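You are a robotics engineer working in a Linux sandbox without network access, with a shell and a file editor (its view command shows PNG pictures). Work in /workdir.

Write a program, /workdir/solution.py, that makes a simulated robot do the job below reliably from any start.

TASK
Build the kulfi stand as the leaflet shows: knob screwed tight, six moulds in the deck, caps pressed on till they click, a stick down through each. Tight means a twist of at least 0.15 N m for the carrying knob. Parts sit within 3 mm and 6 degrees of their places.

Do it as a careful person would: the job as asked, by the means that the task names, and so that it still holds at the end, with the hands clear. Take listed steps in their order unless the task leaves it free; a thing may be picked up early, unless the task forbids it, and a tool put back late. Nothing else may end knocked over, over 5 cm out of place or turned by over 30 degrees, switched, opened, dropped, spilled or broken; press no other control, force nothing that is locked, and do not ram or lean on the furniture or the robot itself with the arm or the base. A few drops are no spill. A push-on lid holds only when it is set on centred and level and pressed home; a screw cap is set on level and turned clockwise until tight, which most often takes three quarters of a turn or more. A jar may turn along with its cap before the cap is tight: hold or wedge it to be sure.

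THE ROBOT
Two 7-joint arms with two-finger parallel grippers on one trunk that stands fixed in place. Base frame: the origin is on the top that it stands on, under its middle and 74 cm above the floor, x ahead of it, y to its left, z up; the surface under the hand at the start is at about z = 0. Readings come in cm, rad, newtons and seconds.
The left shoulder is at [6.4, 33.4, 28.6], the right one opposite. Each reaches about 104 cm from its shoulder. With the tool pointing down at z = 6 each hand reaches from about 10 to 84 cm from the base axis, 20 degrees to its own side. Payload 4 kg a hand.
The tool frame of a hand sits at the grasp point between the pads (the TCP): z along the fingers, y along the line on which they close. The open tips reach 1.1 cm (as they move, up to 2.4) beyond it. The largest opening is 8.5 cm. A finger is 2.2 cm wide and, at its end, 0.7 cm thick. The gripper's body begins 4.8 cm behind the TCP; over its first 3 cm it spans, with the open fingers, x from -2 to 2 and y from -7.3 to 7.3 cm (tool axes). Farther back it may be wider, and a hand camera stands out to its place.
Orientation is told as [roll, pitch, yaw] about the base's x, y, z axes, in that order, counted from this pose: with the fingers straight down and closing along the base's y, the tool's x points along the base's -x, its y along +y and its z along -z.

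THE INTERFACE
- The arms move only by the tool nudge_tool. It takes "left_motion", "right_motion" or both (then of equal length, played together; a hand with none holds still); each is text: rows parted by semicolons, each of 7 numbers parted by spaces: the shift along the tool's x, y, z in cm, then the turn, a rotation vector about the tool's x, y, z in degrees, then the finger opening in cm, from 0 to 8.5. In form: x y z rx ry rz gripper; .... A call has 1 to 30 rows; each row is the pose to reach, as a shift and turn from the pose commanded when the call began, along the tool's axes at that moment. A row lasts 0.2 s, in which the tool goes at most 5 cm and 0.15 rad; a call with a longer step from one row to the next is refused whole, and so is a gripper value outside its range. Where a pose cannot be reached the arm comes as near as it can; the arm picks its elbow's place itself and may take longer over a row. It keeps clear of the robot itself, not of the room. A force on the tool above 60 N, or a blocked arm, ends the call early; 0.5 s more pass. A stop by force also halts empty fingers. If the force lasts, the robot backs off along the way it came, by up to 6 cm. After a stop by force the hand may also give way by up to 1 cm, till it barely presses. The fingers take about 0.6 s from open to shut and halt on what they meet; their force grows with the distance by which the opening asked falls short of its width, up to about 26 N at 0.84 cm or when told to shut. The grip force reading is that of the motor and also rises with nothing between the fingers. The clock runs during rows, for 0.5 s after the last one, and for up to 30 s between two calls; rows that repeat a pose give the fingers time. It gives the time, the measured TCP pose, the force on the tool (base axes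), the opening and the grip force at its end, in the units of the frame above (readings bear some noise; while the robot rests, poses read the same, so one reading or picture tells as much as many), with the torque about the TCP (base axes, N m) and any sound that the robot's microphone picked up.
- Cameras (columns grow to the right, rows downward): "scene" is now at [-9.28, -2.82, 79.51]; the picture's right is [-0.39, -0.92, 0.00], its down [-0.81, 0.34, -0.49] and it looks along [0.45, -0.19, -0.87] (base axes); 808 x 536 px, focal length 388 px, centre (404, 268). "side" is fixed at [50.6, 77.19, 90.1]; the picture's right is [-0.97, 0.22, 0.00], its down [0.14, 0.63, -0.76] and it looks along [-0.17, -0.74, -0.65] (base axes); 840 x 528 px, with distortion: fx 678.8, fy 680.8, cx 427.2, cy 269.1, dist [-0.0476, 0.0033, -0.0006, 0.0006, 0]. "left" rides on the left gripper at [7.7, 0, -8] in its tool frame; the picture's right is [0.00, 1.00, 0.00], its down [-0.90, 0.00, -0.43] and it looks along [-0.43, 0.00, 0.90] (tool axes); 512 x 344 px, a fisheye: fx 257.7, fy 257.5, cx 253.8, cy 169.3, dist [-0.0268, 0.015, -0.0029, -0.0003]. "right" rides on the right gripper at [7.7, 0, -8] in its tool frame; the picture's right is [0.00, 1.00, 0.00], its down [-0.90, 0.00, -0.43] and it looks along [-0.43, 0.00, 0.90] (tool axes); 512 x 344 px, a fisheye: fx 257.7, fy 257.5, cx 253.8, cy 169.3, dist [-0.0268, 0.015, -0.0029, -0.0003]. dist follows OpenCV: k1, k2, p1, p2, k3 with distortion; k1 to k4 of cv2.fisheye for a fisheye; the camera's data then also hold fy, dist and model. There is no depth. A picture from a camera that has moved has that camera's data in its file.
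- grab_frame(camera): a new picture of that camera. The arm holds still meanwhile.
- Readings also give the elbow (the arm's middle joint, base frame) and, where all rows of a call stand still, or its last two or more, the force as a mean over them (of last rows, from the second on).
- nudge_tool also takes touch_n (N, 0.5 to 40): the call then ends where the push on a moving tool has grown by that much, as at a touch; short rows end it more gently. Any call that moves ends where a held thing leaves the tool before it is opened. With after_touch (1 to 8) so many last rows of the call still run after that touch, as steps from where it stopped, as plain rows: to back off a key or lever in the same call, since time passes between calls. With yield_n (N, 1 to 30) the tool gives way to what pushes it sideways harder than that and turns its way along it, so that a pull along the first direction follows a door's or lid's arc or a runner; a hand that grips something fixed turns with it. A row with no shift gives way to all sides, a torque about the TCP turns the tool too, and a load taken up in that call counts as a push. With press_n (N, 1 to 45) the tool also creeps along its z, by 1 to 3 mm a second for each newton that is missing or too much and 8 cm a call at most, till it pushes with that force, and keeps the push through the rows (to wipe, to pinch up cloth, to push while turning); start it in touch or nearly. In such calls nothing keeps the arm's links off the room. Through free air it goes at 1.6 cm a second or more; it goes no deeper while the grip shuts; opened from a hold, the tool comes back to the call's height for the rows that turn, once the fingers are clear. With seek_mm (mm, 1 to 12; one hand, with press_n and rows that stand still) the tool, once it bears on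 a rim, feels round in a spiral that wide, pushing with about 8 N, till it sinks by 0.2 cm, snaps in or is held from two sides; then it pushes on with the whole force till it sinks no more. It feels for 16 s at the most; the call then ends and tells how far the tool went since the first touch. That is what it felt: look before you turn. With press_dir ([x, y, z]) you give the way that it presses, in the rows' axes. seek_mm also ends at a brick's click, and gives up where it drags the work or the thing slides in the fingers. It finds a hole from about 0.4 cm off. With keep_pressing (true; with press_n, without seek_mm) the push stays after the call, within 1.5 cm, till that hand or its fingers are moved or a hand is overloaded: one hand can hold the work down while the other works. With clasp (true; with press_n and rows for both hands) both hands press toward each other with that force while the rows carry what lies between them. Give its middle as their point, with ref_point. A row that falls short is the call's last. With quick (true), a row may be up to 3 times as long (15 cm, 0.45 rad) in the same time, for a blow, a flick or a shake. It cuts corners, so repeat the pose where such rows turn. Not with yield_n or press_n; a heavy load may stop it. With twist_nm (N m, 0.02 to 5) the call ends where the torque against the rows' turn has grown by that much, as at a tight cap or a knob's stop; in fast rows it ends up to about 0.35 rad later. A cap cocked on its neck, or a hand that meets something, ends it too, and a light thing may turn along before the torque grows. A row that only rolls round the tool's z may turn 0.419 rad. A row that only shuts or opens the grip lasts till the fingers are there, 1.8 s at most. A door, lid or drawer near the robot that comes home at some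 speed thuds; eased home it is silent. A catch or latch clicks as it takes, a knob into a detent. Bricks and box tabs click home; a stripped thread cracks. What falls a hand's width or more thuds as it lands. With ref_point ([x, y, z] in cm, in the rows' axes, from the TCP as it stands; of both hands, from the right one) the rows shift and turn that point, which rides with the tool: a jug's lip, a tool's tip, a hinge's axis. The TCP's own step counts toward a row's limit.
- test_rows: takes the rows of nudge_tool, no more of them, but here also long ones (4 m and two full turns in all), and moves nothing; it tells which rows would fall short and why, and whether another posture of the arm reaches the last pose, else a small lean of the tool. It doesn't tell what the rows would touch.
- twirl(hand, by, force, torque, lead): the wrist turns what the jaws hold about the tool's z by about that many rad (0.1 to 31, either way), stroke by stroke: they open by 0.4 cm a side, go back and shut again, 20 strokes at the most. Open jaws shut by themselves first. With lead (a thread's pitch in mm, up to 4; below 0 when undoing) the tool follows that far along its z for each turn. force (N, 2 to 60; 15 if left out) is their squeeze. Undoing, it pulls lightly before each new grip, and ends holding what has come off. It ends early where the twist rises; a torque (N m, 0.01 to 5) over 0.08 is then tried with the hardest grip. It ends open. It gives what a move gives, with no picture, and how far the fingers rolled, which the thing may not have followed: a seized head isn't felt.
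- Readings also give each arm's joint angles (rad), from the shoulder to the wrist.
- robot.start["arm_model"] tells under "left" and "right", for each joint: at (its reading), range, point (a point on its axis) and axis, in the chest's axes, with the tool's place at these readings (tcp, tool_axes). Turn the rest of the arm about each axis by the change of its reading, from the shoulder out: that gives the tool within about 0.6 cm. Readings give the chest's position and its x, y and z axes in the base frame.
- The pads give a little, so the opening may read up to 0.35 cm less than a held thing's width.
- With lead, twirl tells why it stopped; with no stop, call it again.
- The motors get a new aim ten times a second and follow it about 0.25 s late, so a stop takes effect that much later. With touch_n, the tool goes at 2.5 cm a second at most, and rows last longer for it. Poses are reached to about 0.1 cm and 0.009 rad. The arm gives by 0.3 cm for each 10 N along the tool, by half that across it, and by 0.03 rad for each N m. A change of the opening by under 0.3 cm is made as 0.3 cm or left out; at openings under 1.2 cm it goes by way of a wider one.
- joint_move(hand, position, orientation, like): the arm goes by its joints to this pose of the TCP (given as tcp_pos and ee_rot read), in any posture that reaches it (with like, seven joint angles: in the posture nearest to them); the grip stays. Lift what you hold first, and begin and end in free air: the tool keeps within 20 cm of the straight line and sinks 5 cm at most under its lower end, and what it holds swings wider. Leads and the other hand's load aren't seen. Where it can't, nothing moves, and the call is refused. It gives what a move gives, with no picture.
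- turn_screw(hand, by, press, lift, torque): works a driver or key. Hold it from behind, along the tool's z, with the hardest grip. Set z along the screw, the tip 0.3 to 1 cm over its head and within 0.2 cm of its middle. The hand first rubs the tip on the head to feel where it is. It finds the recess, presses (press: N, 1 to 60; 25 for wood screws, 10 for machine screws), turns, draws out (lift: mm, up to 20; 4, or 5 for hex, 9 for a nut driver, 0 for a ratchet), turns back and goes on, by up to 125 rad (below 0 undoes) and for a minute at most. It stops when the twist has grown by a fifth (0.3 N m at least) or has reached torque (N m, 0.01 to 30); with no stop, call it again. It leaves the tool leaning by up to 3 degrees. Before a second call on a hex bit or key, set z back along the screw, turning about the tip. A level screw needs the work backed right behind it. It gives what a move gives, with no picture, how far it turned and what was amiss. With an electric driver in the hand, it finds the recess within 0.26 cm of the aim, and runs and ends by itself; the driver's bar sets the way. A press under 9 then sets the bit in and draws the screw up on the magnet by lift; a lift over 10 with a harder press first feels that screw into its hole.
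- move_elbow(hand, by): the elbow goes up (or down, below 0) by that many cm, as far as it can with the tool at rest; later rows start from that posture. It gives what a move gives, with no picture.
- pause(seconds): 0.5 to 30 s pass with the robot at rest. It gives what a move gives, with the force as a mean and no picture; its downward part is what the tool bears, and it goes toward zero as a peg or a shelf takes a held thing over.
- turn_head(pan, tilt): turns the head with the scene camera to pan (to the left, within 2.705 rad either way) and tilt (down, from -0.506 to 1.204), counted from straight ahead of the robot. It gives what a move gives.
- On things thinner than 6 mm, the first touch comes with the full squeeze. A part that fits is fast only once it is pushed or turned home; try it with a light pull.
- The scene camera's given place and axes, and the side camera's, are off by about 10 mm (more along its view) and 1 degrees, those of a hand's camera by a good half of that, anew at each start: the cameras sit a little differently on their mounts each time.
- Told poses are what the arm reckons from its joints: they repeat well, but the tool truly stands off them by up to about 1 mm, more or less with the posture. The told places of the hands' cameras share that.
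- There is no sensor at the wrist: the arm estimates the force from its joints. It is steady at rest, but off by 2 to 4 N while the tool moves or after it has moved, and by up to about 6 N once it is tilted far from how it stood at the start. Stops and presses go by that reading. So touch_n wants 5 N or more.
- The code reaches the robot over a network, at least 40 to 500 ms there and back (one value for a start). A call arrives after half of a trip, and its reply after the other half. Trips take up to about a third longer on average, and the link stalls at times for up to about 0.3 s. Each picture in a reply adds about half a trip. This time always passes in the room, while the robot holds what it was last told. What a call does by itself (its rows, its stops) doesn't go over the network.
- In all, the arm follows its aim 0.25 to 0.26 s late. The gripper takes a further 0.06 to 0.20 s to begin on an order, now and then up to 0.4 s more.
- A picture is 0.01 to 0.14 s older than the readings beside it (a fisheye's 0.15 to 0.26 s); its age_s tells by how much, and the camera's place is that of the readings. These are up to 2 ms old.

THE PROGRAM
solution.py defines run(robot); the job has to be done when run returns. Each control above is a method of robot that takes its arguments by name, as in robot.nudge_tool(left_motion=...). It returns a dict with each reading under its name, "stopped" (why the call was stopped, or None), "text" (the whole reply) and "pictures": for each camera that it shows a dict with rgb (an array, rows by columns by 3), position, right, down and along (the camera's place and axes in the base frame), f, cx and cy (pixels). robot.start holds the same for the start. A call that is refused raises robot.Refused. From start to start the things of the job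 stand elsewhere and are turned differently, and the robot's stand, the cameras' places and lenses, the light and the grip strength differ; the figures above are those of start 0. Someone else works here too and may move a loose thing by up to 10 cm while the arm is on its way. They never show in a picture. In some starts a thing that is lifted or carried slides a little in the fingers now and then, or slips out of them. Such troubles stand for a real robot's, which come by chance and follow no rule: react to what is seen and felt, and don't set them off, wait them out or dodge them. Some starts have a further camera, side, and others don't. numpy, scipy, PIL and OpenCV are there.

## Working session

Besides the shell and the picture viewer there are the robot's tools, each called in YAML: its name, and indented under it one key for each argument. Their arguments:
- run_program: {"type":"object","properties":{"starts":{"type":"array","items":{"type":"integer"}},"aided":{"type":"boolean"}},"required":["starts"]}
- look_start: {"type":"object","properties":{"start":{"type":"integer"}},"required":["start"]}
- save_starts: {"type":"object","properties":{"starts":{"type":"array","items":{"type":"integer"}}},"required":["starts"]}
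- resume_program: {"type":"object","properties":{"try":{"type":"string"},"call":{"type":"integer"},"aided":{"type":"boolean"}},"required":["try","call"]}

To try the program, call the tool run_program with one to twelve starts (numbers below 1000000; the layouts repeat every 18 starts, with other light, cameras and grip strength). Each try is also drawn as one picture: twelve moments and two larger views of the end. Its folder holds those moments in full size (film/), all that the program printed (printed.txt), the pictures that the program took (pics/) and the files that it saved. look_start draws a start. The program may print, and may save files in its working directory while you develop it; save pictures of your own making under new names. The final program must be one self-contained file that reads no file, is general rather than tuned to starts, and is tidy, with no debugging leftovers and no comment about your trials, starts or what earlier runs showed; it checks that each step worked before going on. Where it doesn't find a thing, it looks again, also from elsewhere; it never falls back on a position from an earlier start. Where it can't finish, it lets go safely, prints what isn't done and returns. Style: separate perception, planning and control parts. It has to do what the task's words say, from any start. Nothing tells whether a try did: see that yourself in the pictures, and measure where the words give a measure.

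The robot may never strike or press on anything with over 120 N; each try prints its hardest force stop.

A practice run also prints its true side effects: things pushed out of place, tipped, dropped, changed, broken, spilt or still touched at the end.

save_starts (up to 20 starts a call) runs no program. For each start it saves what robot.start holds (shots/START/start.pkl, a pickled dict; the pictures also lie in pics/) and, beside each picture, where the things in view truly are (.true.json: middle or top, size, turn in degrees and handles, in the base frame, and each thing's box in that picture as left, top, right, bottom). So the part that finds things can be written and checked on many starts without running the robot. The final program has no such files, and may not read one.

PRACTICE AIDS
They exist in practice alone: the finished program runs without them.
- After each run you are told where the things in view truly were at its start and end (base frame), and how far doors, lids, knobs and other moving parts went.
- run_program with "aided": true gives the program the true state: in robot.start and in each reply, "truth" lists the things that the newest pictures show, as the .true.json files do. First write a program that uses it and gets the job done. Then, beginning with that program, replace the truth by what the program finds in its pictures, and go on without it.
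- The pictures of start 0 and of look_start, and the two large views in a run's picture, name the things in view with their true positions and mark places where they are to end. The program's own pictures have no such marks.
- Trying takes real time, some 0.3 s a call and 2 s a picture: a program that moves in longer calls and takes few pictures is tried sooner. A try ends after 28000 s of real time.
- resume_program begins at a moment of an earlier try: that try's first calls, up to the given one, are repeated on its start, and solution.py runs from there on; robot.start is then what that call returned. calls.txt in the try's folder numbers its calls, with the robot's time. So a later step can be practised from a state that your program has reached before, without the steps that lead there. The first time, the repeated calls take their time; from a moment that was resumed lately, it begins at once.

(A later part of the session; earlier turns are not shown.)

```bash
cd /workdir && cat src/c_find.py src/d_scene.py
```

```text
@dataclass
class Sighting:
    """One fit of a thing's outline. It is kept as a ray, so it profits from later calibration."""
    kind: Kind
    lens: Lens
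    ray: np.ndarray
    z: float
    yaw: float
    growth: float
    support: float
    seen: float
    pixel: float

    @property
    def xy(self):
        pose = self.lens.pose
        way = pose.axes @ self.ray
        return (pose.pos + way * (self.z - pose.pos[2]) / way[2])[:2]

    @property
    def error(self):
        stretch = self.ray @ self.ray / (self.lens.told.pos[2] - self.z)
        return (0.03 + 0.0015 * stretch) / self.seen

    @property
    def good(self):
        """The outline has the right size, give or take the blur, and lies on edges nearly all round."""
        least = {DECK: 0.45, KNOB: 0.58}.get(self.kind, 0.7)
        slack = 0.08 + 0.02 * self.kind.radius
        return self.support > least and -2.2 * self.pixel - slack < self.growth < self.pixel + slack


def drum_outline(radius, count, centre=(0.0, 0.0), hollow=False):
    """Points, outward normals and the side on which the material lies."""
    normals = unit(np.arange(count) * 2 * np.pi / count)
    return centre + radius * normals, -normals if hollow else normals


def outline_of(kind):
    """Points of a kind's outline about its middle, and their normals away from the material."""
    if kind is BLOCK:
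        points, normals = [], []
        for axis, side in product((0, 1), (-1, 1)):
            edge = np.zeros((int(5 * BLOCK_HALF[1 - axis]), 2))
            edge[:, 1 - axis] = np.linspace(-0.9, 0.9, len(edge)) * BLOCK_HALF[1 - axis]
            edge[:, axis] = side * BLOCK_HALF[axis]
            points.append(edge)
            normals.append(np.tile(side * np.eye(2)[axis], (len(edge), 1)))
        return np.vstack(points), np.vstack(normals)
    drums = [drum_outline(kind.radius, 160 if kind.radius > 5 else 72)]
    if kind is DECK:
        drums += [drum_outline(HOLE_RADIUS, 40, centre, hollow=True) for centre in hole_offsets(0.0)]
    return np.vstack([d[0] for d in drums]), np.vstack([d[1] for d in drums])


def edge_strength(kind, slope):
    """How well a change of colour, going outward, suits the outline of a kind."""
    bluer, brighter = slope @ [-0.6, 0.0, 1.0], slope.mean(axis=-1)
    if kind in (CAP, BLOCK):
        return bluer
    if kind is MOULD:
        return brighter
    if kind is KNOB:
        return np.maximum(bluer, brighter)
    return np.linalg.norm(slope, axis=-1)


def fit_outline(view, kind, xy, foot=0.0, yaw=0.0, slack=0.5):
    """Lays the outline of a kind onto the edges near a guess. None if too little of it is in view."""
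    points, normals = outline_of(kind)
    eye = view.lens.pose.pos
    middle = foot + (kind.low + kind.high) / 2
    pixel = np.linalg.norm(at_height(xy, middle) - eye) / view.lens.focal[0]
    state = np.array([*xy, yaw, 0.0])
    for reach in (max(slack, 3 * pixel), max(slack / 2, 2.5 * pixel), 2.2 * pixel, 2.2 * pixel):
        arms, outward = turned(points, state[2]), turned(normals, state[2])
        rim = state[:2] + arms + state[3] * outward
        far_side = ((rim - eye[:2]) * outward).sum(axis=1) > 0
        steps = np.linspace(-reach, reach, int(6 * reach / pixel) | 1)
        probes = at_height(rim[:, None] + steps[:, None] * outward[:, None],
                           foot + np.where(far_side, kind.high, kind.low)[:, None])
        colours, valid = view.sample(probes)
        valid = valid.all(axis=1)
        if kind is CAP:
            valid &= warmth(colours[:, -1]) < 1.2
        if valid.mean() < 0.3:
            return None
        strength = edge_strength(kind, np.gradient(colours, steps, axis=1)) * pixel
        best = strength.argmax(axis=1)
        peak = strength.max(axis=1)
        ridge = np.maximum(strength - 0.7 * peak[:, None], 0) * (abs(steps - steps[best, None]) < 1.5 * pixel)
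        shift = (ridge * steps).sum(axis=1) / (ridge.sum(axis=1) + 1e-9)
        usable = valid & (peak > 0.02) & (best > 0) & (best < len(steps) - 1)
        turning = arms[:, 0] * outward[:, 1] - arms[:, 1] * outward[:, 0]
        design = np.column_stack([outward, turning, np.ones(len(rim))])
        weight = usable.astype(float)
        for scale in np.geomspace(reach, 0.4 * pixel, 6):
            change = np.linalg.solve((design.T * weight) @ design + np.diag([0.01, 0.01, 0.01, 0.3]),
                                     (design.T * weight) @ shift)
            miss = shift - design @ change
            weight = usable / (1 + (miss / scale) ** 2)
        state += change
    support = (usable & (abs(miss) < 0.8 * pixel + 0.02)).sum() / valid.sum()
    ray = view.lens.pose.local(at_height(state[:2], middle))
    return Sighting(kind, view.lens, ray, middle, state[2], state[3], support, valid.mean(), pixel)


def middle_of(values):
    return np.median(values) if len(values) else np.nan


def guess_caps(plan):
    for cell in plan.peaks(plan.rings(CAP.radius), 0.35, 2.0):
        if middle_of(plan.band(cell, 0.9, 2.1, plan.warmth)) > 1.15 and \
                middle_of(plan.band(cell, 2.9, 3.6, plan.warmth)) < 0.7:
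            yield plan.xy[cell], 0.0


def guess_moulds(plan):
    for cell in plan.peaks(plan.rings(MOULD.radius), 0.35, 2.0):
        if middle_of(plan.band(cell, 0.0, 1.8, plan.light)) < 0.6 and \
                0.1 < middle_of(plan.band(cell, 0.0, 1.8, plan.warmth)) < 0.75:
            yield plan.xy[cell], 0.0


def guess_knobs(plan):
    span, _ = plan.kernel(3.2)
    inside, outside = span < 1.4, (span > 2.2) & (span < 3.2)
    shade = np.log(plan.light + 0.1) - 1.5 * np.clip(plan.warmth, 0, 0.35)
    score = plan.average(shade, outside) - plan.average(shade, inside)
    for cell in plan.peaks(score * plan.valid, 0.45, 2.0):
        if 0.15 < middle_of(plan.band(cell, 0.0, 1.2, plan.warmth)) < 0.6:
            yield plan.xy[cell], 0.0


def guess_discs(plan, holed):
    """The base and the deck are equally large; the deck has six holes."""
    rim, holes = plan.rings(BASE.radius), plan.rings(HOLE_RADIUS)
    yaws = np.radians(np.arange(0, 60, 2))
    for cell in plan.peaks(rim, 0.25, 3.0)[:6]:
        cells = np.array(cell) + np.array([hole_offsets(yaw) for yaw in yaws]) / plan.step
        score = map_coordinates(holes, np.moveaxis(cells, -1, 0), order=1).mean(axis=1)
        if holed == (score.max() > 0.2) and 0.15 < middle_of(plan.band(cell, 2.0, 8.5, plan.warmth)) < 0.6:
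            yield plan.xy[cell], yaws[score.argmax()] * holed


def guess_blocks(plan):
    wood = (plan.warmth > 0.7) & (plan.warmth < 1.35)
    span, angle = plan.kernel(11.0)
    yaws = np.radians(np.arange(-90, 90, 6))
    scores = []
    for yaw in yaws:
        beyond = (abs(span[..., None] * unit(angle - yaw)) - BLOCK_HALF).max(axis=2)
        scores.append(plan.average(wood, beyond < 0) - plan.average(wood, (beyond > 0.5) & (beyond < 2.5)))
    scores = np.array(scores)
    for cell in plan.peaks(scores.max(axis=0) * plan.valid, 0.5, 6.0):
        yield plan.xy[cell], yaws[scores[:, cell[0], cell[1]].argmax()]


GUESSES = {CAP: guess_caps, MOULD: guess_moulds, KNOB: guess_knobs, BLOCK: guess_blocks,
           BASE: lambda plan: guess_discs(plan, False), DECK: lambda plan: guess_discs(plan, True)}


def find(view, kind, centre, half, foot=0.0):
    """All upright things of a kind whose middle lies within half of centre."""
    coarse = kind is BLOCK
    plan = Plan(view, foot + (kind.low + kind.high) / 2, centre, half + kind.radius + 1.5, coarse)
    found = []
    for xy, yaw in GUESSES[kind](plan):
        fit = fit_outline(view, kind, xy, foot, yaw, slack=1.2 if coarse else 0.5)
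        if fit and fit.good and fit.seen > 0.5 and all(distance(fit.xy, other.xy) > 1.0 for other in found):
            found.append(fit)
    return found



@dataclass(eq=False)
class Thing:
    """A part where it is thought to be. Its riders go along when it moves."""
    kind: Kind
    xy: np.ndarray
    yaw: float = 0.0
    foot: float = 0.0
    built: bool = False
    merit: float = 0.0
    riders: list = field(default_factory=list)

    @property
    def top(self):
        """The middle of the outline's upper edge."""
        return at_height(self.xy, self.foot + self.kind.high)

    def move(self, xy, turn=0.0):
        for rider in self.riders:
            rider.move(xy + turned(rider.xy - self.xy, turn))
        self.xy, self.yaw = xy, self.yaw + turn

    def take(self, sightings):
        """Moves to where some sightings agree that it is."""
        weight = np.array([s.error for s in sightings]) ** -2
        period = np.pi if self.kind is BLOCK else np.pi / 3
        turn = np.average([wrap(s.yaw - self.yaw, period) for s in sightings], weights=weight)
        self.move(np.average([s.xy for s in sightings], axis=0, weights=weight),
                  turn if self.kind in (BLOCK, DECK) else 0.0)

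    def seen_in(self, view, slack=0.4):
        """The sighting of this thing about where it is thought to be, or None."""
        turns = np.linspace(-0.32, 0.32, 9) if self.kind is DECK else [0.0]
        fits = [fit_outline(view, self.kind, self.xy, self.foot, self.yaw + turn, slack) for turn in turns]
        fits = [fit for fit in fits if fit and fit.good and distance(fit.xy, self.xy) < 1.5 * slack]
        return max(fits, key=lambda fit: fit.support, default=None)

    def gone_from(self, view):
        """Whether the view shows bare table where this thing should be."""
        spots = self.xy + 0.6 * self.kind.radius * unit(np.arange(12) * np.pi / 6)
        colours, valid = view.sample(at_height(spots, self.top[2])[None])
        return (is_table(colours) & valid).mean() > 0.4

    def drums(self):
        """Rows of x, y, radius and top that together fill the thing."""
        middles = [self.xy]
        if self.kind is BLOCK:
            middles = self.xy + turned(list(product((-2.7, 0, 2.7), np.linspace(-5.7, 5.7, 5))), self.yaw)
        return np.array([(*xy, radius, self.foot + top) for xy in middles for radius, top in self.kind.tiers])

    def gap_to(self, xy):
        drums = self.drums()
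        return (np.linalg.norm(np.asarray(xy)[..., None, :] - drums[:, :2], axis=-1) - drums[:, 2]).min(axis=-1)

    def hull(self):
        """Points round the thing."""
        ring = unit(np.arange(16) * np.pi / 8)
        return np.vstack([at_height(self.xy + radius * ring, self.foot + z)
                          for radius, top in self.kind.tiers for z in (0.0, top)])


def grouped(sightings):
    groups = []
    for sighting in sorted(sightings, key=lambda s: s.error):
        near = [g for g in groups if g[0].kind is sighting.kind and distance(g[0].xy, sighting.xy) < 2.0]
        if near:
            near[0].append(sighting)
        else:
            groups.append([sighting])
    return groups


def agreeing(thing, views):
    """The sightings of a thing, if most of the views that should show it do. Sets its merit."""
    fits = [fit_outline(view, thing.kind, thing.xy, thing.foot, thing.yaw, 0.4)
            for view in views if view.covers(thing.top)]
    fits = [fit for fit in fits if fit and fit.seen > 0.6]
    good = [fit for fit in fits if fit.good and distance(fit.xy, thing.xy) < 3 * fit.error + 0.2]
    thing.merit = sum(fit.support for fit in good) / (len(fits) + 1)
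    return good if len(good) >= max(2, 0.4 * len(fits)) else []


class Ground:
    """Where bare table has been seen, on a grid of 1 cm."""

    CORNER, SHAPE = np.array([-15.0, -115.0]), (105, 200)

    def __init__(self):
        self.xy = self.CORNER + np.moveaxis(np.indices(self.SHAPE), 0, -1)
        self.votes, self.looks = np.zeros(self.SHAPE), np.zeros(self.SHAPE)
        self.under_parts = np.zeros(self.SHAPE, bool)
        self.room = np.full(self.SHAPE, -20.0)
        self.far_edge = np.inf

    def add(self, views, things):
        for view in views:
            eye = view.lens.pose.pos
            colours, valid = view.sample(at_height(self.xy, 0.0))
            valid &= np.linalg.norm(self.xy - eye[:2], axis=2) < 1.3 * eye[2]
            self.votes += valid & is_table(colours)
            self.looks += valid
        for thing in things:
            self.under_parts |= thing.gap_to(self.xy) < 1.5
        bare = (self.votes > 0.2 * self.looks) | self.under_parts
        bare = cv2.medianBlur(bare.astype(np.uint8), 3) > 0
        self.room = np.where(bare, distance_transform_edt(bare) - 0.5, 0.5 - distance_transform_edt(~bare))
        self.far_edge = np.percentile((self.xy[..., 0] * bare).max(axis=0)[bare.any(axis=0)], 90)

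    def room_at(self, xy):
        """The distance to the edge of the bare table; below 0 beyond it."""
        return map_coordinates(self.room, (xy - self.CORNER).T, order=1, mode="nearest")


class Scene:
    """What is known of the table: the parts on it and the bare places."""

    SOUGHT = (DECK, BASE, BLOCK, MOULD, CAP, KNOB)

    def __init__(self):
        self.things = []
        self.ground = Ground()
        self.groups = []

    def loose(self, kind):
        return [t for t in self.things if t.kind is kind and not t.built]

    def built(self, kind):
        return [t for t in self.things if t.kind is kind and t.built]

    def missing(self):
        return [kind for kind in self.SOUGHT if len(self.loose(kind) + self.built(kind)) < kind.count]

    def has_room_for(self, kind, xy, instead_of=None):
        """Whether a thing of this kind could stand at xy without being inside another."""
        core = 0.7 * min(kind.radius, 4.0)
        return all(t.gap_to(xy) > core for t in self.things if t is not instead_of and t.kind is not STICK)

    def calibrate(self, views, groups):
        for eye in dict.fromkeys(view.lens.eye for view in views):
            eye.calibrate(self.groups + groups)

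    def discover(self, kind, views):
        """Adds the missing things of a kind that stand on the table in some views; returns them with their sightings."""
        candidates, kept = [], []
        for group in grouped(s for view in views for s in find(view, kind, view.middle, 32)):
            thing = Thing(kind, group[0].xy, group[0].yaw)
            thing.take(group)
            candidates.append((thing, agreeing(thing, views)))
        for thing, sightings in sorted(candidates, key=lambda pair: -pair[0].merit):
            if sightings and kind in self.missing() and self.has_room_for(kind, thing.xy):
                self.things.append(thing)
                kept.append((thing, sightings))
        return kept

    def chart(self, views):
        """Finds all loose parts anew in the views of a survey."""
        rough = grouped(s for view in views for kind in (MOULD, CAP) for s in find(view, kind, view.middle, 32))
        self.calibrate(views, rough)
        old_block = self.loose(BLOCK)
        self.things = [t for t in self.things if t.built or t.kind is STICK]
        kept = [pair for kind in self.SOUGHT for pair in self.discover(kind, views)]
        self.calibrate(views, [sightings for _, sightings in kept])
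        for thing, sightings in kept:
            if thing.kind is BLOCK and old_block:
                self.things[self.things.index(thing)] = thing = old_block[0]
            thing.take(sightings)
        self.stock_block()
        self.ground.add(views, self.things)
        return [sightings for _, sightings in kept]

    def stock_block(self):
        """A block that is found for the first time has a stick in each hole."""
        if not self.loose(STICK) and not self.built(STICK):
            for block in self.loose(BLOCK):
                block.riders = [Thing(STICK, xy, foot=STICK_FOOT) for xy in block.xy + turned(BLOCK_HOLES, block.yaw)]
                self.things += block.riders

    def refine(self, views):
        """Learns a camera's mount, and the places of the parts, from several close views."""
        found = [(t, agreeing(t, views)) for t in self.things if t.kind is not STICK]
        found = [(thing, sightings) for thing, sightings in found if sightings]
        self.groups += [sightings for _, sightings in found]
        self.calibrate(views, [])
        for thing, sightings in found:
            thing.take(sightings)

    def find_again(self, thing, view):
        """Looks round a thing's place for one like it that isn't known yet, and takes that for it."""
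        found = [s for s in find(view, thing.kind, thing.xy, 13.0, thing.foot)
                 if thing.kind is DECK or self.has_room_for(thing.kind, s.xy, instead_of=thing)]
        if found:
            thing.take([min(found, key=lambda s: distance(s.xy, thing.xy))])
        return bool(found)

    def refresh(self, view):
        """Follows loose parts that have been moved since they were last seen."""
        for thing in self.things:
            if thing.kind is not STICK and not thing.built and view.covers(thing.top) \
                    and thing.gone_from(view) and not thing.seen_in(view):
                self.find_again(thing, view)

    def remove(self, thing):
        self.things.remove(thing)
        for other in self.things:
            if thing in other.riders:
                other.riders.remove(thing)

    def build(self, thing, xy, onto):
        """Notes that a part is home on another."""
        thing.xy, thing.foot, thing.built = np.array(xy), HOME[thing.kind], True
        self.things.append(thing)
        if onto:
            onto.riders.append(thing)
```

```bash
cd /workdir && cat src/e_plan.py src/f_control.py
```

```text
# ======================================================================================
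# Planning
# ======================================================================================

SHOULDERS = {"right": np.array([6.0, -33.0, 28.58]), "left": np.array([6.0, 33.0, 28.58])}
INWARD = {"right": 1.0, "left": -1.0}
UPPER_ARM, FOREARM, HAND_LENGTH = 42.08, 31.43, 30.95
JOINT_LIMITS = np.array([2.6, 2.1, 3.0, 2.5, 1.3, 1.98, 2.8])
MAST = (-0.5, 0.0)
TRUNK = np.array([(6.0, -33.0, 5.0, 40.0), (6.0, 33.0, 5.0, 40.0), (*MAST, 4.5, 80.0)])
HAND_BOXES = [((-3.8, -3.8, -22.0), (3.8, 3.8, -9.0)), ((2.0, -3.0, -12.0), (10.2, 3.0, -6.8))]

# Poses round a shoulder: azimuth toward the other arm, radius, height, twist of the hand.
PARK = {"right": (-1.15, 30, 34, 0.0), "left": (-0.4, 30, 35, 0.0)}
SURVEYS = (
    (("left", ((0.0, 40, 32, 0.0), (0.3, 32, 26, -1.4), (0.7, 48, 32, 0.0), (0.8, 36, 26, 1.4), (1.05, 32, 30, 0.0))),
     ("right", ((-1.3, 36, 34, 0.0), (-0.73, 48, 32, 0.0), (-0.6, 36, 26, 1.4), (-0.1, 44, 32, 0.0),
                (0.15, 32, 26, -1.4), (0.6, 48, 32, 0.0), (0.75, 36, 26, 1.4), (1.0, 32, 30, 0.0)))),
    (("left", ((-0.2, 34, 28, -1.0), (0.2, 46, 30, 0.8), (0.6, 30, 28, 0.6), (1.0, 42, 28, -0.9))),
     ("right", ((-1.1, 46, 30, -0.8), (-1.0, 28, 28, 0.0), (-0.45, 50, 30, -1.4), (-0.3, 28, 28, 0.0),
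                (0.3, 44, 30, 1.0), (0.5, 28, 28, -0.3), (1.0, 42, 28, -0.9)))),
)


def joint_angles(hand, pose):
    """The arm's posture with the elbow straight over the line from shoulder to wrist."""
    wrist = pose.pos - HAND_LENGTH * pose.axes[:, 2] - SHOULDERS[hand]
    swing = np.arctan2(wrist[1], wrist[0])
    elbow = np.arccos(np.clip((wrist @ wrist - UPPER_ARM ** 2 - FOREARM ** 2) / (2 * UPPER_ARM * FOREARM), -1, 1))
    lift = np.arctan2(np.hypot(*wrist[:2]), wrist[2]) \
        - np.arctan2(FOREARM * np.sin(elbow), UPPER_ARM + FOREARM * np.cos(elbow))
    rest = Rotation.from_euler("ZY", [swing, lift + elbow]).as_matrix().T @ pose.axes @ np.diag([-1, -1, 1])
    roll = wrap(np.arctan2(rest[1, 2], rest[0, 2]), np.pi)
    rest = Rotation.from_euler("Z", -roll).as_matrix() @ rest
    bend, spin = np.arctan2(rest[0, 2], rest[2, 2]), np.arctan2(rest[1, 0], rest[1, 1])
    side = INWARD[hand]
    return np.array([side * swing, lift, 0.0, elbow, -side * roll, bend, -side * spin])


def reaches(hand, pose):
    """Whether the joints allow a pose, with the arm clear of the mast and of the other shoulder."""
    angles = joint_angles(hand, pose)
    shoulder = SHOULDERS[hand][:2]
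    arm = np.linspace(shoulder, (pose.pos - HAND_LENGTH * pose.axes[:, 2])[:2], 20)
    return angles[3] > 0.35 and np.all(abs(angles) < JOINT_LIMITS) \
        and np.linalg.norm(arm - MAST, axis=1).min() > 10.5 and distance(arm[-1], shoulder * [1, -1]) > 16.0


def azimuth(hand, xy):
    return float(np.arctan2(*(xy[:2] - SHOULDERS[hand][:2])[::-1]))


def to_polar(hand, pose):
    """Azimuth, radius, height, twist and lean of a pose round a shoulder."""
    swing = azimuth(hand, pose.pos)
    return np.array([swing, distance(pose.pos, SHOULDERS[hand]), pose.pos[2], wrap(pose.heading - swing), pose.lean])


def from_polar(hand, polar):
    swing, radius, z, twist, lean = polar
    return Pose.pointing(at_height(SHOULDERS[hand][:2] + radius * unit(swing), z), swing + twist, lean)


def station(hand, swing, radius, z, twist):
    return from_polar(hand, (INWARD[hand] * swing, radius, z, INWARD[hand] * twist, 0.0))


def arc(hand, start, goal, bulge=0.0):
    """Poses from start to goal that swing round the shoulder, so the arm keeps its posture."""
    a, b = to_polar(hand, start), to_polar(hand, goal)
    swing, radius, z, twist, lean = b - a
    length = np.linalg.norm([swing * (max(a[1], b[1]) + bulge), abs(radius) + np.pi * bulge, z])
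    count = int(max(length / 4.0, np.hypot(swing + twist, lean) / 0.13, abs(swing) / 0.13)) + 1
    return [from_polar(hand, a + (b - a) * share + [0, bulge * np.sin(np.pi * share), 0, 0, 0])
            for share in np.arange(1, count + 1) / count]


def hold_pose(kind, xy, foot, heading, lean=0.0):
    """The pose that grips an upright part. A leaning hand grips it near the lower corner of its pads."""
    tip = tip_reach(kind.width)
    aside = 0.7 if lean else 0.0
    pose = Pose.pointing(at_height(xy, foot + kind.grip - tip + (1.1 - aside) * abs(np.sin(lean))), heading, lean)
    return pose.shifted(-pose.axes @ [aside, 0.0, tip])


@cache
def hand_points(opening):
    """Points all over the hand, closest together at the fingertips."""
    return np.vstack([box_points(box, 0.8 + 0.15 * abs(box[0][2])) for box in finger_boxes(opening) + HAND_BOXES])


class Obstacles:
    """The known parts and the trunk as upright drums, whatever isn't bare table as a steep hill, and a wall behind."""

    SLOPE, HILL_TOP = 2.5, 28.0

    def __init__(self, scene, ignored=()):
        self.ground = scene.ground
        self.drums = np.vstack([TRUNK] + [t.drums() for t in scene.things if t not in ignored])

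    def gaps(self, points):
        """The least distance from the points to the wall, to each drum and, last, to the hills."""
        middle = points[:, :2].mean(axis=0)
        drums = self.drums[np.linalg.norm(self.drums[:, :2] - middle, axis=1) - self.drums[:, 2] < 18]
        aside = np.linalg.norm(points[:, None, :2] - drums[:, :2], axis=2) - drums[:, 2]
        above = points[:, 2:] - drums[:, 3]
        to_drums = np.hypot(np.maximum(aside, 0), np.maximum(above, 0)) + np.minimum(np.maximum(aside, above), 0)
        to_slope = (self.SLOPE * self.ground.room_at(points[:, :2]) + points[:, 2]) / np.hypot(self.SLOPE, 1)
        to_hills = np.maximum(to_slope, points[:, 2] - self.HILL_TOP).min()
        return np.array([self.ground.far_edge - 2.0 - points[:, 0].max(), *to_drums.min(axis=0), to_hills])


@dataclass
class Choice:
    cost: float
    hand: str
    pose: Pose


@dataclass
class Transfer:
    """How to fetch a part. With a stopover it is set down there to be gripped anew."""
    cost: float
    thing: Thing
    grasp: Choice
    stopover: Choice = None


class Planner:
    LEANS = (-0.2, -0.35, -0.5, -0.65)
    DETOUR = 4.0

    def __init__(self, scene):
        self.scene = scene
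        self.refused = []

    def allows(self, hand, pose):
        """Whether the arm reaches a pose with its wrist clear of the wall."""
        return reaches(hand, pose) and pose.place([0, 0, -HAND_LENGTH])[0] < self.scene.ground.far_edge - 11.0

    def hold(self, hand, kind, xy, foot, leans=(0.0,), twist=0.0, keen=False, ignored=()):
        """The roomiest pose in which a hand can hold a part at a place and rise from there, or None."""
        below = [t for t in self.scene.things if distance(t.xy, xy) < 1.0]
        obstacles = Obstacles(self.scene, [*below, *ignored])
        best = None
        for lean, turn in product(leans, np.arange(-2.6, 2.7, 0.2)):
            pose = hold_pose(kind, xy, foot, azimuth(hand, xy) + turn, lean)
            if not (self.allows(hand, pose) and reaches(hand, pose.raised(12.0))) or self.is_refused(hand, pose):
                continue
            gaps = obstacles.gaps(pose.place(hand_points(kind.opening)))
            cost = (np.maximum(2.5 - gaps, 0) ** 2).sum() + (20 if keen else 0.15) * abs(turn - twist) \
                + 0.1 * turn ** 2 + 3 * abs(lean)
            if gaps[:-1].min(initial=1.0) > 0.3 and gaps[-1] > -1.0 and (best is None or cost < best.cost):
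                best = Choice(cost, hand, pose)
        return best

    def refuse(self, choice):
        self.refused.append(choice)

    def is_refused(self, hand, pose):
        return any(c.hand == hand and distance(c.pose.pos, pose.pos) < 1.0 and
                   np.linalg.norm(c.pose.turn_to(pose)) < 0.25 for c in self.refused)

    def placers(self, kind, site):
        return [hand for hand in HANDS if self.hold(hand, kind, site, HOME[kind])]

    def transfer(self, things, site, hand_at_work):
        """The easiest way to bring one of some like things to a site on the stand."""
        kind = things[0].kind
        placers = self.placers(kind, site)

        def toll(hand, *places):
            stretch = max(distance(xy, SHOULDERS[hand]) for xy in places)
            return max(stretch - 58, 0) + 3 * (hand != hand_at_work) + 2 * (hand != "right")

        plans = []
        for thing, hand in product(things, placers):
            grasp = self.hold(hand, kind, thing.xy, thing.foot)
            if grasp:
                cost = grasp.cost + toll(hand, thing.xy, site) + 0.02 * distance(thing.xy, site)
                plans.append(Transfer(cost, thing, grasp))
        if kind not in (DECK, STICK) and all(plan.cost > self.DETOUR for plan in plans):
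            for thing, hand in product(things, HANDS):
                grasp = self.hold(hand, kind, thing.xy, thing.foot, (0.0, *self.LEANS))
                if grasp and (grasp.pose.lean < -0.1 or hand not in placers or toll(hand, site) > 6):
                    stopover = self.stopover(thing, grasp, site, placers)
                    if stopover:
                        cost = self.DETOUR + grasp.cost + stopover.cost + toll(hand, thing.xy)
                        plans.append(Transfer(cost, thing, grasp, stopover))
        return min(plans, key=lambda plan: plan.cost, default=None)

    def stopover(self, thing, grasp, site, placers):
        """A bare spot that the fetching hand and a placing one both reach well."""
        spots = self.scene.ground.xy[::3, ::3].reshape(-1, 2)
        room = np.min([self.scene.ground.room_at(spots) - 2] +
                      [t.gap_to(spots) for t in self.scene.things if t is not thing], axis=0) - thing.kind.radius
        cost = 0.03 * (np.linalg.norm(spots - thing.xy, axis=1) + np.linalg.norm(spots - site, axis=1)) \
            + 0.3 * np.maximum(7 - room, 0) ** 2
        spans = {hand: np.linalg.norm(spots - SHOULDERS[hand][:2], axis=1) for hand in HANDS}
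        placer = min(placers, key=lambda hand: distance(site, SHOULDERS[hand]) + 10 * (hand != grasp.hand))
        usable = np.flatnonzero((room > 2.0) & (abs(spans[placer] - 43) < 14) & (spans[grasp.hand] < 58))
        twist, lean = to_polar(grasp.hand, grasp.pose)[3:].round(3)
        body = np.vstack([hand_points(thing.kind.width), grasp.pose.local(thing.hull())])
        for i in sorted(usable, key=lambda i: cost[i])[:12]:
            down = self.hold(grasp.hand, thing.kind, spots[i], 0.0, (lean,), twist, ignored=[thing])
            if down and self.hold(placer, thing.kind, spots[i], 0.0, ignored=[thing]) \
                    and self.route(grasp.hand, grasp.pose.raised(3.0), down.pose.raised(3.0), body, [thing]):
                return down
        return None

    def route(self, hand, start, goal, body, ignored=()):
        """Up, round the shoulder and down again, as low as leaves room for the body's points; or None."""
        obstacles = Obstacles(self.scene, ignored)
        best, best_gap = None, 0.0
        for bulge, cruise in product((0.0, 5.0, 10.0), np.arange(min(start.pos[2], goal.pos[2]), 44.0, 1.5)):
            rise, fall = (pose.at(z=max(pose.pos[2], cruise)) for pose in (start, goal))
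            across = arc(hand, rise, fall, bulge)
            gap = 2.5
            for pose in [rise] + across:
                points = pose.place(body)
                gap = min(gap, obstacles.gaps(points).min(), points[:, 2].min())
                if gap <= best_gap:
                    break
            if gap > best_gap and all(self.allows(hand, pose) for pose in across[2:]):
                best, best_gap = start.line_to(rise) + across + fall.line_to(goal, 3.0), gap + 0.3
            if best_gap > 2.5:
                break
        return best

    def lookouts(self, hand, xy, spots):
        """Those poses over a place, given as height and twist, that are in reach and have room."""
        obstacles = Obstacles(self.scene)
        poses = [Pose.pointing(at_height(xy, z), azimuth(hand, xy) + twist) for z, twist in spots]
        return [pose for pose in poses
                if self.allows(hand, pose) and obstacles.gaps(pose.place(hand_points(8.5))).min() > 1.5]


# ======================================================================================
# Control
# ======================================================================================

POINTING_DOWN = np.diag([-1.0, 1.0, -1.0])


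class Lost(Trouble):
    """A part is no longer where it should be; thing tells where it was last."""

    def __init__(self, thing, how):
        super().__init__(f"the {thing.kind.name} {how}")
        self.thing = thing


class Arm:
    """One arm: its last readings, the pose that it was last told, and the part that it holds."""

    def __init__(self, robot, hand):
        self.robot, self.hand, self.eye = robot, hand, Eye()
        self.load, self.offset, self.slid = None, np.zeros(3), False
        self.note(robot.start)
        self.aim, self.opening = self.pose, min(self.width, 8.5)

    def note(self, reply):
        self.reply = reply
        turn = Rotation.from_euler("xyz", self.reading("ee_rot")).as_matrix()
        self.pose = Pose(self.reading("tcp_pos"), turn @ POINTING_DOWN)
        self.width = float(self.reading("width"))

    def reading(self, name):
        return np.array(self.reply[f"{self.hand}_{name}"], float)

    @property
    def foot(self):
        """Where the foot of the held part is."""
        return self.pose.place(self.offset)

    def carried(self):
        """The held part where it is now."""
        return Thing(self.load.kind, self.foot[:2], self.pose.heading + self.load.yaw, self.foot[2])

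    def body(self):
        """Points round the hand and what it holds, in the tool frame."""
        if self.load is None:
            return hand_points(self.opening)
        return np.vstack([hand_points(self.load.kind.width), self.pose.local(self.carried().hull())])

    def rows(self, poses):
        rows = [(*self.aim.local(pose.pos), *np.degrees(self.aim.turn_to(pose)), self.opening) for pose in poses]
        return {f"{self.hand}_motion": "; ".join(" ".join(f"{v:.4f}" for v in row) for row in rows)}

    def can_follow(self, poses):
        return "fall short" not in self.robot.test_rows(**self.rows(poses))["text"]

    def play(self, poses, **options):
        """One call of rows. Tells whether it was stopped."""
        self.note(self.robot.nudge_tool(**self.rows(poses), **options))
        stopped = bool(self.reply["stopped"])
        close = np.linalg.norm(self.pose.pos - poses[-1].pos) < 0.2 \
            and np.linalg.norm(self.pose.turn_to(poses[-1])) < 0.02
        self.aim = poses[-1].toward(self.pose, 0.5) if close and not stopped else self.pose
        if self.load is not None and self.width < 0.6 * self.load.kind.width - 0.1:
            thing, self.load = self.carried(), None
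            raise Lost(thing, "has slipped out of the fingers")
        return stopped

    def follow(self, poses):
        """Goes through free air and comes to rest."""
        poses = poses + poses[-1:]
        for chunk in np.array_split(np.arange(len(poses)), -(-len(poses) // 20)):
            stopped = self.play([poses[i] for i in chunk])
            if stopped or np.linalg.norm(self.pose.pos - poses[chunk[-1]].pos) > 1.0:
                raise Trouble(f"the {self.hand} hand didn't get where it was sent")

    def go(self, pose, step=3.0):
        self.follow(self.aim.line_to(pose, step))

    def rise(self, by):
        self.play(self.aim.line_to(self.aim.raised(by), 2.0))

    def straighten(self, pose):
        """Goes by the joints into the posture that the planner reckons with."""
        orientation = Rotation.from_matrix(pose.axes @ POINTING_DOWN).as_euler("xyz")
        self.note(self.robot.joint_move(hand=self.hand, position=pose.pos.tolist(), orientation=orientation.tolist(),
                                        like=joint_angles(self.hand, pose).tolist()))
        self.aim = self.pose

    def lift_elbow(self):
        """Brings the elbow back over the line from shoulder to wrist if it has swung aside."""
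        sag = SHOULDERS[self.hand][2] + UPPER_ARM * np.cos(joint_angles(self.hand, self.pose)[1]) - self.reading("elbow")[2]
        if sag > 1.5:
            self.note(self.robot.move_elbow(hand=self.hand, by=float(sag)))
            self.aim = self.pose

    def centre(self, xy, tolerance):
        """Shifts sideways till the held part is over xy."""
        for _ in range(3):
            error = xy - self.foot[:2]
            if np.linalg.norm(error) < tolerance:
                break
            self.play(self.aim.line_to(self.aim.shifted([*error, 0.0])))

    def lower(self, by, force=6.0):
        """Goes down gently. Tells whether it has met something."""
        return self.play(self.aim.line_to(self.aim.raised(-by), max(0.3, by / 28)), touch_n=force)

    def press(self, force):
        """Pushes down and eases off again. Tells whether a snap was heard."""
        at_rest = self.reading("force")[2]
        self.play([self.aim] * 8, press_n=force)
        heard = any(word in self.reply["text"].partition("heard")[2] for word in ("snap", "click"))
        for _ in range(3):
            push = self.reading("force")[2] - at_rest
            if push > 1.0:
                self.play([self.aim.raised(min(0.03 * push + 0.05, 1.0))] * 2)
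        return heard

    def roll(self, angle, sink, step, **options):
        """Turns about the tool's axis, going down by sink meanwhile. Tells how far it has turned."""
        start = self.aim
        count = int(np.ceil(abs(angle) / step))
        poses = [Pose(start.place([0, 0, sink * share]), start.axes @ Rotation.from_rotvec([0, 0, angle * share]).as_matrix())
                 for share in np.arange(1, count + 1) / count]
        if not self.play(poses, **options):
            return angle
        return angle / 2 + wrap(start.turn_to(self.pose)[2] - angle / 2)

    def grip(self, opening):
        self.opening = opening
        self.play([self.aim] * 2)

    def seize(self, thing):
        """Shuts the fingers on a thing. Tells whether they hold something of its width."""
        self.grip(0.0)
        if abs(self.width - thing.kind.width) > 0.3:
            return False
        self.offset = self.pose.local(at_height(thing.xy, thing.foot)) * [1, 0, 1]
        self.load, self.slid = Thing(thing.kind, np.zeros(2), thing.yaw - self.pose.heading), False
        return True

    def release(self):
        """Opens the fingers. Returns the part as it is left."""
        thing, self.load = self.carried(), None
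        self.grip(thing.kind.opening)
        return thing

    def look(self):
        """Takes a picture. A held part is measured in it and then left out of it."""
        picture = self.robot.grab_frame(camera=self.hand)["pictures"][self.hand]
        view = View(picture, self.eye, self.pose, self.width)
        if self.load is not None:
            held = self.carried()
            fit = held.kind is not STICK and held.seen_in(view)
            self.slid = held.kind is not STICK and (not fit or distance(fit.xy, held.xy) > 0.22)
            if fit and not self.slid:
                held.take([fit])
                self.offset = self.pose.local(at_height(held.xy, held.foot))
                self.load.yaw = held.yaw - self.pose.heading
            view.hide(held.hull())
        return view
```

```bash
cd /workdir && cat src/g_job.py src/z_dev.py
```

```text
# ======================================================================================
# The job
# ======================================================================================

def search_pattern(step):
    """Offsets at which to try a fit: the middle, then two rings round it."""
    inner, outer = unit(np.array([0, 3, 1, 4, 2, 5]) * np.pi / 3), unit(np.arange(12) * np.pi / 6)
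    return np.vstack([np.zeros((1, 2)), step * inner, 2 * step * outer])


class Job:
    ATTEMPTS = 8
    SEARCH_STEP = {DECK: 0.13, KNOB: 0.13, MOULD: 0.4, CAP: 0.12, STICK: 0.35}
    STROKE, PITCH = 4.4, 0.125

    def __init__(self, robot):
        self.arms = {hand: Arm(robot, hand) for hand in HANDS}
        self.arm = self.arms["right"]
        self.acquainted = set()
        self.scene = Scene()
        self.planner = Planner(self.scene)
        self.lost = None

    # ---- the steps of the leaflet

    def undone(self):
        """The kinds of parts that are still to be fitted, in the leaflet's order."""
        return [kind for kind in (DECK, KNOB, MOULD, CAP, STICK) if len(self.scene.built(kind)) < kind.count]

    def next_step(self):
        if not self.scene.things:
            return self.begin
        if self.lost:
            return self.search
        steps = {DECK: self.fit_deck, KNOB: self.fit_knob, MOULD: self.fit_mould, CAP: self.fit_cap, STICK: self.fit_stick}
        return next((steps[kind] for kind in self.undone()), None)

    def begin(self):
        for hand in ("left", "right"):
            arm = self.arms[hand]
            arm.opening = 8.5
            arm.rise(max(36.0 - arm.pose.pos[2], 0.5))
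            arm.straighten(station(hand, *PARK[hand]))
        self.scene.groups += self.survey()

    def fit_deck(self):
        base = self.stand()
        if self.arm.load is None:
            self.take_over(self.plan(DECK, base.xy).grasp.hand, base.xy)
            self.inspect(base)
            self.fetch(DECK, base.xy)
        self.insert(base, lambda: base.xy)
        deck = self.let_go(base.xy, None)
        deck.riders.append(base)
        base.built = True
        self.inspect(deck)

    def fit_knob(self):
        deck = self.stand()
        self.fetch(KNOB, deck.xy)
        self.insert(deck, lambda: deck.xy)
        self.screw()
        self.let_go(deck.xy, deck)
        self.arm.lift_elbow()
        self.inspect(deck)

    def fit_mould(self):
        deck = self.stand()

        def free_hole():
            holes = deck.xy + hole_offsets(deck.yaw)
            return next(xy for xy in holes if all(distance(xy, m.xy) > 3 for m in self.scene.built(MOULD)))

        self.fetch(MOULD, free_hole())
        self.insert(deck, free_hole)
        self.check(self.let_go(free_hole(), deck))

    def fit_cap(self):
        mould = next(m for m in self.scene.built(MOULD) if not m.riders)
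        self.fetch(CAP, mould.xy)
        self.insert(mould, lambda: mould.xy)
        if not any(self.arm.press(force) for force in (24, 30, 36)):
            raise Trouble("the cap didn't click")
        self.check(self.let_go(self.arm.foot[:2], mould))

    def fit_stick(self):
        cap = next(c for c in self.scene.built(CAP) if not c.riders)
        self.fetch(STICK, cap.xy)
        self.insert(cap, lambda: cap.xy)
        self.let_go(cap.xy, cap)

    def stand(self):
        return (self.scene.built(DECK) or self.scene.loose(BASE))[0]

    # ---- getting about

    def travel(self, pose):
        arm = self.arm
        way = self.planner.route(arm.hand, arm.aim, pose, arm.body())
        if way is None:
            raise Trouble(f"there is no free way for the {arm.hand} hand")
        arm.follow(way)

    def park(self):
        self.travel(station(self.arm.hand, *PARK[self.arm.hand]))

    def change_to(self, hand):
        if hand != self.arm.hand:
            self.park()
            self.arm = self.arms[hand]

    def take_over(self, hand, xy):
        """Makes a hand the one at work. The first time, its camera is calibrated over xy."""
        self.change_to(hand)
        if hand not in self.acquainted:
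            self.arm.opening = 8.5
            spots = ((27, 1.0), (19, 2.1), (19, 0.0), (19, -2.1), (27, -1.0))
            self.scene.refine([self.look_from(pose) for pose in self.planner.lookouts(hand, xy, spots)])
            self.acquainted.add(hand)

    # ---- looking

    def look_from(self, pose):
        self.travel(pose)
        return self.arm.look()

    def survey(self):
        """Looks over the whole table, and from further places if a part is still missing."""
        views = []
        for tour in SURVEYS:
            for hand, stations in tour:
                self.change_to(hand)
                self.arm.opening = 8.5
                for place in stations:
                    self.arm.follow(arc(hand, self.arm.aim, station(hand, *place)))
                    views.append(self.arm.look())
            sightings = self.scene.chart(views)
            if not self.scene.missing():
                return sightings
        raise Hopeless("not found: " + ", ".join(kind.name for kind in self.scene.missing()))

    def measure(self, thing, view):
        """Takes a thing's place from a view. Tells whether it was found."""
        self.scene.refresh(view)
        fit = thing.seen_in(view)
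        if fit:
            thing.take([fit])
        return bool(fit) or self.scene.find_again(thing, view)

    def inspect(self, thing):
        """Looks at a thing from above, and from other sides if it isn't found."""
        twist = np.clip(to_polar(self.arm.hand, self.arm.aim)[3], -1.0, 1.0)
        for pose in self.planner.lookouts(self.arm.hand, thing.xy, ((19, twist), (27, 0.0), (29, 1.6), (29, -1.6))):
            if self.measure(thing, self.look_from(pose)):
                return
        if thing.built or self.arm.load:
            raise Trouble(f"the {thing.kind.name} can't be seen")
        self.park()
        self.survey()
        raise Trouble(f"the {thing.kind.name} wasn't where it had been")

    def check(self, thing):
        """Makes sure that a part that has just been let go sits in its place."""
        fit = thing.seen_in(self.arm.look())
        for pose in self.planner.lookouts(self.arm.hand, thing.xy, ((21, 0.0), (25, 1.6), (25, -1.6))):
            fit = fit or thing.seen_in(self.look_from(pose))
        if not fit:
            self.scene.remove(thing)
            raise Lost(thing, "isn't in its place")
        thing.take([fit])

    def search(self):
        """Looks for a lost part where it was last, then on the whole table."""
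        kind, self.arm.opening = self.lost.kind, 8.5
        spots = ((24, 0.0), (30, 2.0), (30, -2.0))
        views = [self.look_from(pose) for pose in self.planner.lookouts(self.arm.hand, self.lost.xy, spots)]
        self.lost = None
        if kind is STICK or not self.scene.discover(kind, views):
            self.survey()

    # ---- fetching

    def plan(self, kind, site):
        if not self.scene.loose(kind):
            self.survey()
        plan = self.planner.transfer(self.scene.loose(kind), site, self.arm.hand)
        if plan is None:
            raise Hopeless(f"no hand can get at a {kind.name}")
        return plan

    def fetch(self, kind, site):
        """Ends with a part of this kind in a hand that can bring it to the site."""
        for _ in range(2 * self.ATTEMPTS):
            if self.arm.load is not None:
                return
            plan = self.plan(kind, site)
            self.take_over(plan.grasp.hand, plan.grasp.pose.pos[:2] if plan.stopover else site)
            if self.pick(plan.thing, plan.grasp) and plan.stopover:
                self.set_down(plan.stopover.pose)
        if self.arm.load is None:
            raise Trouble(f"no {kind.name} could be picked up")

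    def pick(self, thing, grasp):
        """Tells whether the thing is in the hand; if it has moved, the grasp has to be planned anew."""
        arm, kind, planned_at = self.arm, thing.kind, thing.xy
        guide = self.scene.loose(BLOCK)[0] if kind is STICK else thing
        arm.opening = kind.opening
        way = self.planner.route(arm.hand, arm.aim, grasp.pose.raised(12.0), arm.body())
        if way is None or not arm.can_follow(way[::-3][::-1] + [grasp.pose]):
            self.planner.refuse(grasp)
            return False
        arm.follow(way)
        arm.lift_elbow()
        for height in (4.0, 0.0):
            if not self.measure(guide, arm.look()):
                self.inspect(guide)
                return False
            if distance(planned_at, thing.xy) > 0.6:
                return False
            pose = grasp.pose.shifted([*(thing.xy - planned_at), 0.0])
            arm.go(pose.raised(max(height, 2.5)))
        blocked = arm.lower(arm.pose.pos[2] - pose.pos[2])
        if blocked or not arm.seize(thing):
            arm.grip(kind.opening)
            arm.rise(6.0)
            return False
        self.scene.remove(thing)
        arm.rise(6.5 if kind is STICK else 3.0)
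        return True

    def set_down(self, pose):
        arm = self.arm
        self.travel(pose.raised(3.0))
        arm.lower(arm.foot[2] + 0.3)
        thing = arm.release()
        thing.foot = 0.0
        self.scene.things.append(thing)
        arm.rise(6.0)

    # ---- fitting

    def insert(self, guide, site):
        """Brings the held part to a site, which goes with the guide, and lowers it in till it stands."""
        arm, kind = self.arm, self.arm.load.kind
        self.sight(guide, site)
        if arm.slid and kind is not MOULD:
            self.put_aside(site(), "has slid in the fingers")
        inside = ENTRY[kind] - 0.25 if kind in (KNOB, CAP) else HOME[kind] + 1.5
        step = self.SEARCH_STEP[kind]
        for offset in search_pattern(step)[:1 if arm.slid else None]:
            arm.go(arm.aim.shifted(at_height(site() + offset, ENTRY[kind] + 0.7) - arm.foot))
            arm.centre(site() + offset, step / 2)
            met = arm.lower(arm.foot[2] - HOME[kind] + 0.6)
            if met and inside < arm.foot[2] < ENTRY[kind] - 1.0:
                met = arm.lower(arm.foot[2] - HOME[kind] + 0.6, 8.0)
            if not met:
                break
            if arm.foot[2] < inside:
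                return
            arm.rise(ENTRY[kind] + 0.7 - arm.foot[2])
        self.put_aside(site(), "didn't go in")

    def put_aside(self, site, why):
        """Stands the held part on the table, so that it is gripped anew."""
        arm, thing = self.arm, self.arm.carried()
        if thing.kind is not STICK:
            arm.rise(4.0)
            spot = self.planner.stopover(arm.carried(), Choice(0.0, arm.hand, arm.aim), site, self.planner.placers(thing.kind, site))
            if spot:
                self.set_down(spot.pose)
        raise Trouble(f"the {thing.kind.name} {why}")

    def sight(self, guide, site):
        """Measures the guide, looking past the held part, and ends high over the site."""
        arm, kind = self.arm, self.arm.load.kind
        twist = self.STROKE / 2 if kind is KNOB else 0.0 if kind is DECK else to_polar(arm.hand, arm.aim)[3]
        for _ in range(3):
            planned_at = site()
            choice = self.planner.hold(arm.hand, kind, planned_at, HOME[kind], twist=twist, keen=kind in (KNOB, DECK))
            if choice is None:
                raise Hopeless(f"the {arm.hand} hand can't reach the stand")
            tallest = max(t.foot + t.kind.height for t in self.scene.things if distance(t.xy, self.stand().xy) < 9)
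            above = choice.pose.raised(tallest + 2.7 - HOME[kind])
            aside = [0.0, 19.0 * -INWARD[arm.hand], -5.0] if kind is DECK else [-5.0, 0.0, 0.0]
            if not self.measure(guide, self.look_from(above.shifted(above.axes @ aside))):
                self.inspect(guide)
            if distance(planned_at, site()) < 1.0:
                self.travel(above.shifted([*(site() - planned_at), 0.0]))
                if arm.slid:
                    arm.look()
                return
        raise Trouble("the stand doesn't keep its place")

    def screw(self):
        """Turns the knob clockwise, stroke by stroke, till the twist has stopped two strokes running."""
        arm, turned_in, stops = self.arm, 0.0, 0
        while turned_in < 60.0:
            start = arm.aim
            step = 0.2 if turned_in < 30.0 else 0.15
            angle = arm.roll(self.STROKE, self.STROKE * self.PITCH / (2 * np.pi), step, twist_nm=2 * TIGHT)
            turned_in += angle
            stops = stops + 1 if angle < (0.6 if stops else self.STROKE) else int(angle < self.STROKE)
            if stops == 2:
                return
            knob = arm.release()
            arm.roll(-angle, 0.0, 0.2)
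            arm.go(start.at(z=arm.pose.pos[2]))
            if not arm.seize(knob):
                raise Lost(knob, "has come off")
        raise Trouble("the knob doesn't get tight")

    def let_go(self, xy, onto):
        thing = self.arm.release()
        self.scene.build(thing, xy, onto)
        self.arm.rise(6.0)
        return thing

    # ---- the whole

    def work(self):
        setbacks = 0
        while step := self.next_step():
            fitted = sum(thing.built for thing in self.scene.things)
            try:
                step()
            except Trouble as trouble:
                print(f"Setback: {trouble}.")
                self.lost = trouble.thing if isinstance(trouble, Lost) else self.lost
                setbacks += 1
                if setbacks > self.ATTEMPTS:
                    raise Hopeless("the same step fails again and again")
                self.arm.rise(5.0)
            if sum(thing.built for thing in self.scene.things) > fitted:
                setbacks = 0

    def run(self):
        try:
            self.work()
            print("The kulfi stand is built.")
        except Hopeless as reason:
            print(f"Stopped: {reason}. Not done: {', '.join(kind.name for kind in self.undone())}.")
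        self.park()


def run(robot):
    Job(robot).run()


# ---------------- development only
import sys as _sys, traceback as _tb, pickle as _pk
_LOG = open("log.txt", "w")
_JOB = []
def log(*a):
    print(*a, file=_LOG, flush=True)
def _r(v, n=2):
    return np.round(np.asarray(v, float), n).tolist()
def _stack():
    f, names = _sys._getframe(2), []
    while f:
        if f.f_code.co_name not in ("run", "attempt", "<module>", "play", "<listcomp>", "<genexpr>", "wrapper") and f.f_code.co_filename == _stack.__code__.co_filename:
            names.append(f.f_code.co_name)
        f = f.f_back
    return ">".join(names[::-1])
class Spy:
    def __init__(self, robot):
        self._robot, self.start, self.Refused, self.n = robot, robot.start, robot.Refused, 0
    def __getattr__(self, name):
        def wrapper(**kw):
            self.n += 1
            where = _stack()
            try:
                o = getattr(self._robot, name)(**kw)
            except self.Refused as e:
                log(self.n, where, "REFUSED", name, e); raise
            h = "left" if "left_motion" in kw or "left" in (kw.get("hand"), kw.get("camera")) else "right"
            opts = {k: v for k, v in kw.items() if not k.endswith("motion") and k not in ("camera", "hand", "like", "orientation", "position")}
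            if name == "test_rows":
                log(self.n, where, "test:", o["text"][:300].replace("\n", " ")); return o
            if name == "grab_frame":
                log(self.n, where, "PIC", h); return o
            heard = [l for l in o["text"].split("\n") if "heard" in l]
            tr = ""
            p = np.array(o[h + "_tcp_pos"])
            near = [t for t in o.get("truth", []) if np.hypot(*(p[:2] - t["centre"][:2])) < 2.5]
            if near:
                tr = " T " + "; ".join("%s %s z%s y%s t%s" % (t["name"][-5:], t["centre"][:2], t["foot_top_z"][0], t["yaw"], t["tilt"]) for t in near[-3:])
            if "search" in where or "left the tool" in str(o["stopped"]):
                tr += " ALL " + "; ".join("%s %s z%s y%s t%s" % (t["name"][-5:], t["centre"][:2], t["foot_top_z"], t["yaw"], t["tilt"]) for t in o.get("truth", []) if t["tilt"] > 4)
            q = o[h + "_joint angles"]
            log(self.n, "%.0fs" % o["time"], where, h[0], _r(p), "F", _r(o[h + "_force"], 0), "Mz %.2f" % o[h + "_moment"][2], "w", o[h + "_width"],
                "q3 %.1f q7 %.1f e%.0f" % (q[2], q[6], o[h + "_elbow"][2]), opts or "", ("STOP " + o["stopped"][:100]) if o["stopped"] else "", *heard, tr)
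            return o
        return wrapper
def _trace(cls, name, say):
    f = getattr(cls, name)
    def wrapper(self, *a, **k):
        r = f(self, *a, **k)
        text = say(self, r, *a)
        if text: log("   #", name, text)
        return r
    setattr(cls, name, wrapper)
def _fit(f):
    return "None" if not f else "%s yaw %.3f g %.2f sup %.2f seen %.2f" % (_r(f.xy), f.yaw, f.growth, f.support, f.seen)
def _seen(self, r, view, *a):
    return "%s at %s z%.2f: %s" % (self.kind.name, _r(self.xy), self.foot, _fit(r) if r else "NOT " + _fit(fit_outline(view, self.kind, self.xy, self.foot, self.yaw, .4)))
_trace(Thing, "seen_in", _seen)
_trace(Scene, "find_again", lambda s, r, t, v: "%s %s %s" % (t.kind.name, r, _r(t.xy)))
_trace(Scene, "chart", lambda s, r, v: "; ".join("%s %s %.2f" % (t.kind.name, _r(t.xy, 1), t.merit) for t in s.things if t.kind is not STICK))
_trace(Scene, "calibrate", lambda s, r, v, g: " ".join(str(_r(np.r_[e.mount[:3], np.degrees(e.mount[3:])])) for e in dict.fromkeys(x.lens.eye for x in v)))
_trace(Arm, "look", lambda s, r: s.load and "offset %s" % _r(s.offset))
_trace(Planner, "transfer", lambda s, r, *a: r and "%s %s cost %.1f %s twist %.1f lean %.2f stop %s" % (r.thing.kind.name, _r(r.thing.xy), r.cost, r.grasp.hand, *to_polar(r.grasp.hand, r.grasp.pose)[3:], r.stopover and _r(r.stopover.pose.pos)))
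_GONE = set()
_survey, _undone, _missing = Job.survey, Job.undone, Scene.missing
def _survey2(self):
    if self.scene.things and self.scene.built(KNOB):
        _GONE.update(_missing(self.scene)); _GONE.add(STICK)
        print("DEV skips", [k.name for k in _missing(self.scene)]); return []
    return _survey(self)
def _undone2(self):
    n = lambda k: len(self.scene.built(k))
    need = {CAP: n(MOULD), STICK: n(CAP)}
    return [k for k in _undone(self) if not (k in _GONE and not self.scene.loose(k) and not (self.arm.load and self.arm.load.kind is k)) and (not _GONE or n(k) < need.get(k, 6))]
Job.survey, Job.undone = _survey2, _undone2
def run(robot):
    import builtins
    plain = builtins.print
    def both(*a, **k):
        plain(*a, **k)
        if "file" not in k: plain("!!", *a, file=_LOG, flush=True)
    globals()["print"] = both
    try:
        Job(Spy(robot)).run()
    except Exception:
        log(_tb.format_exc()); print("DEV CRASH", _tb.format_exc()[-150:])
```

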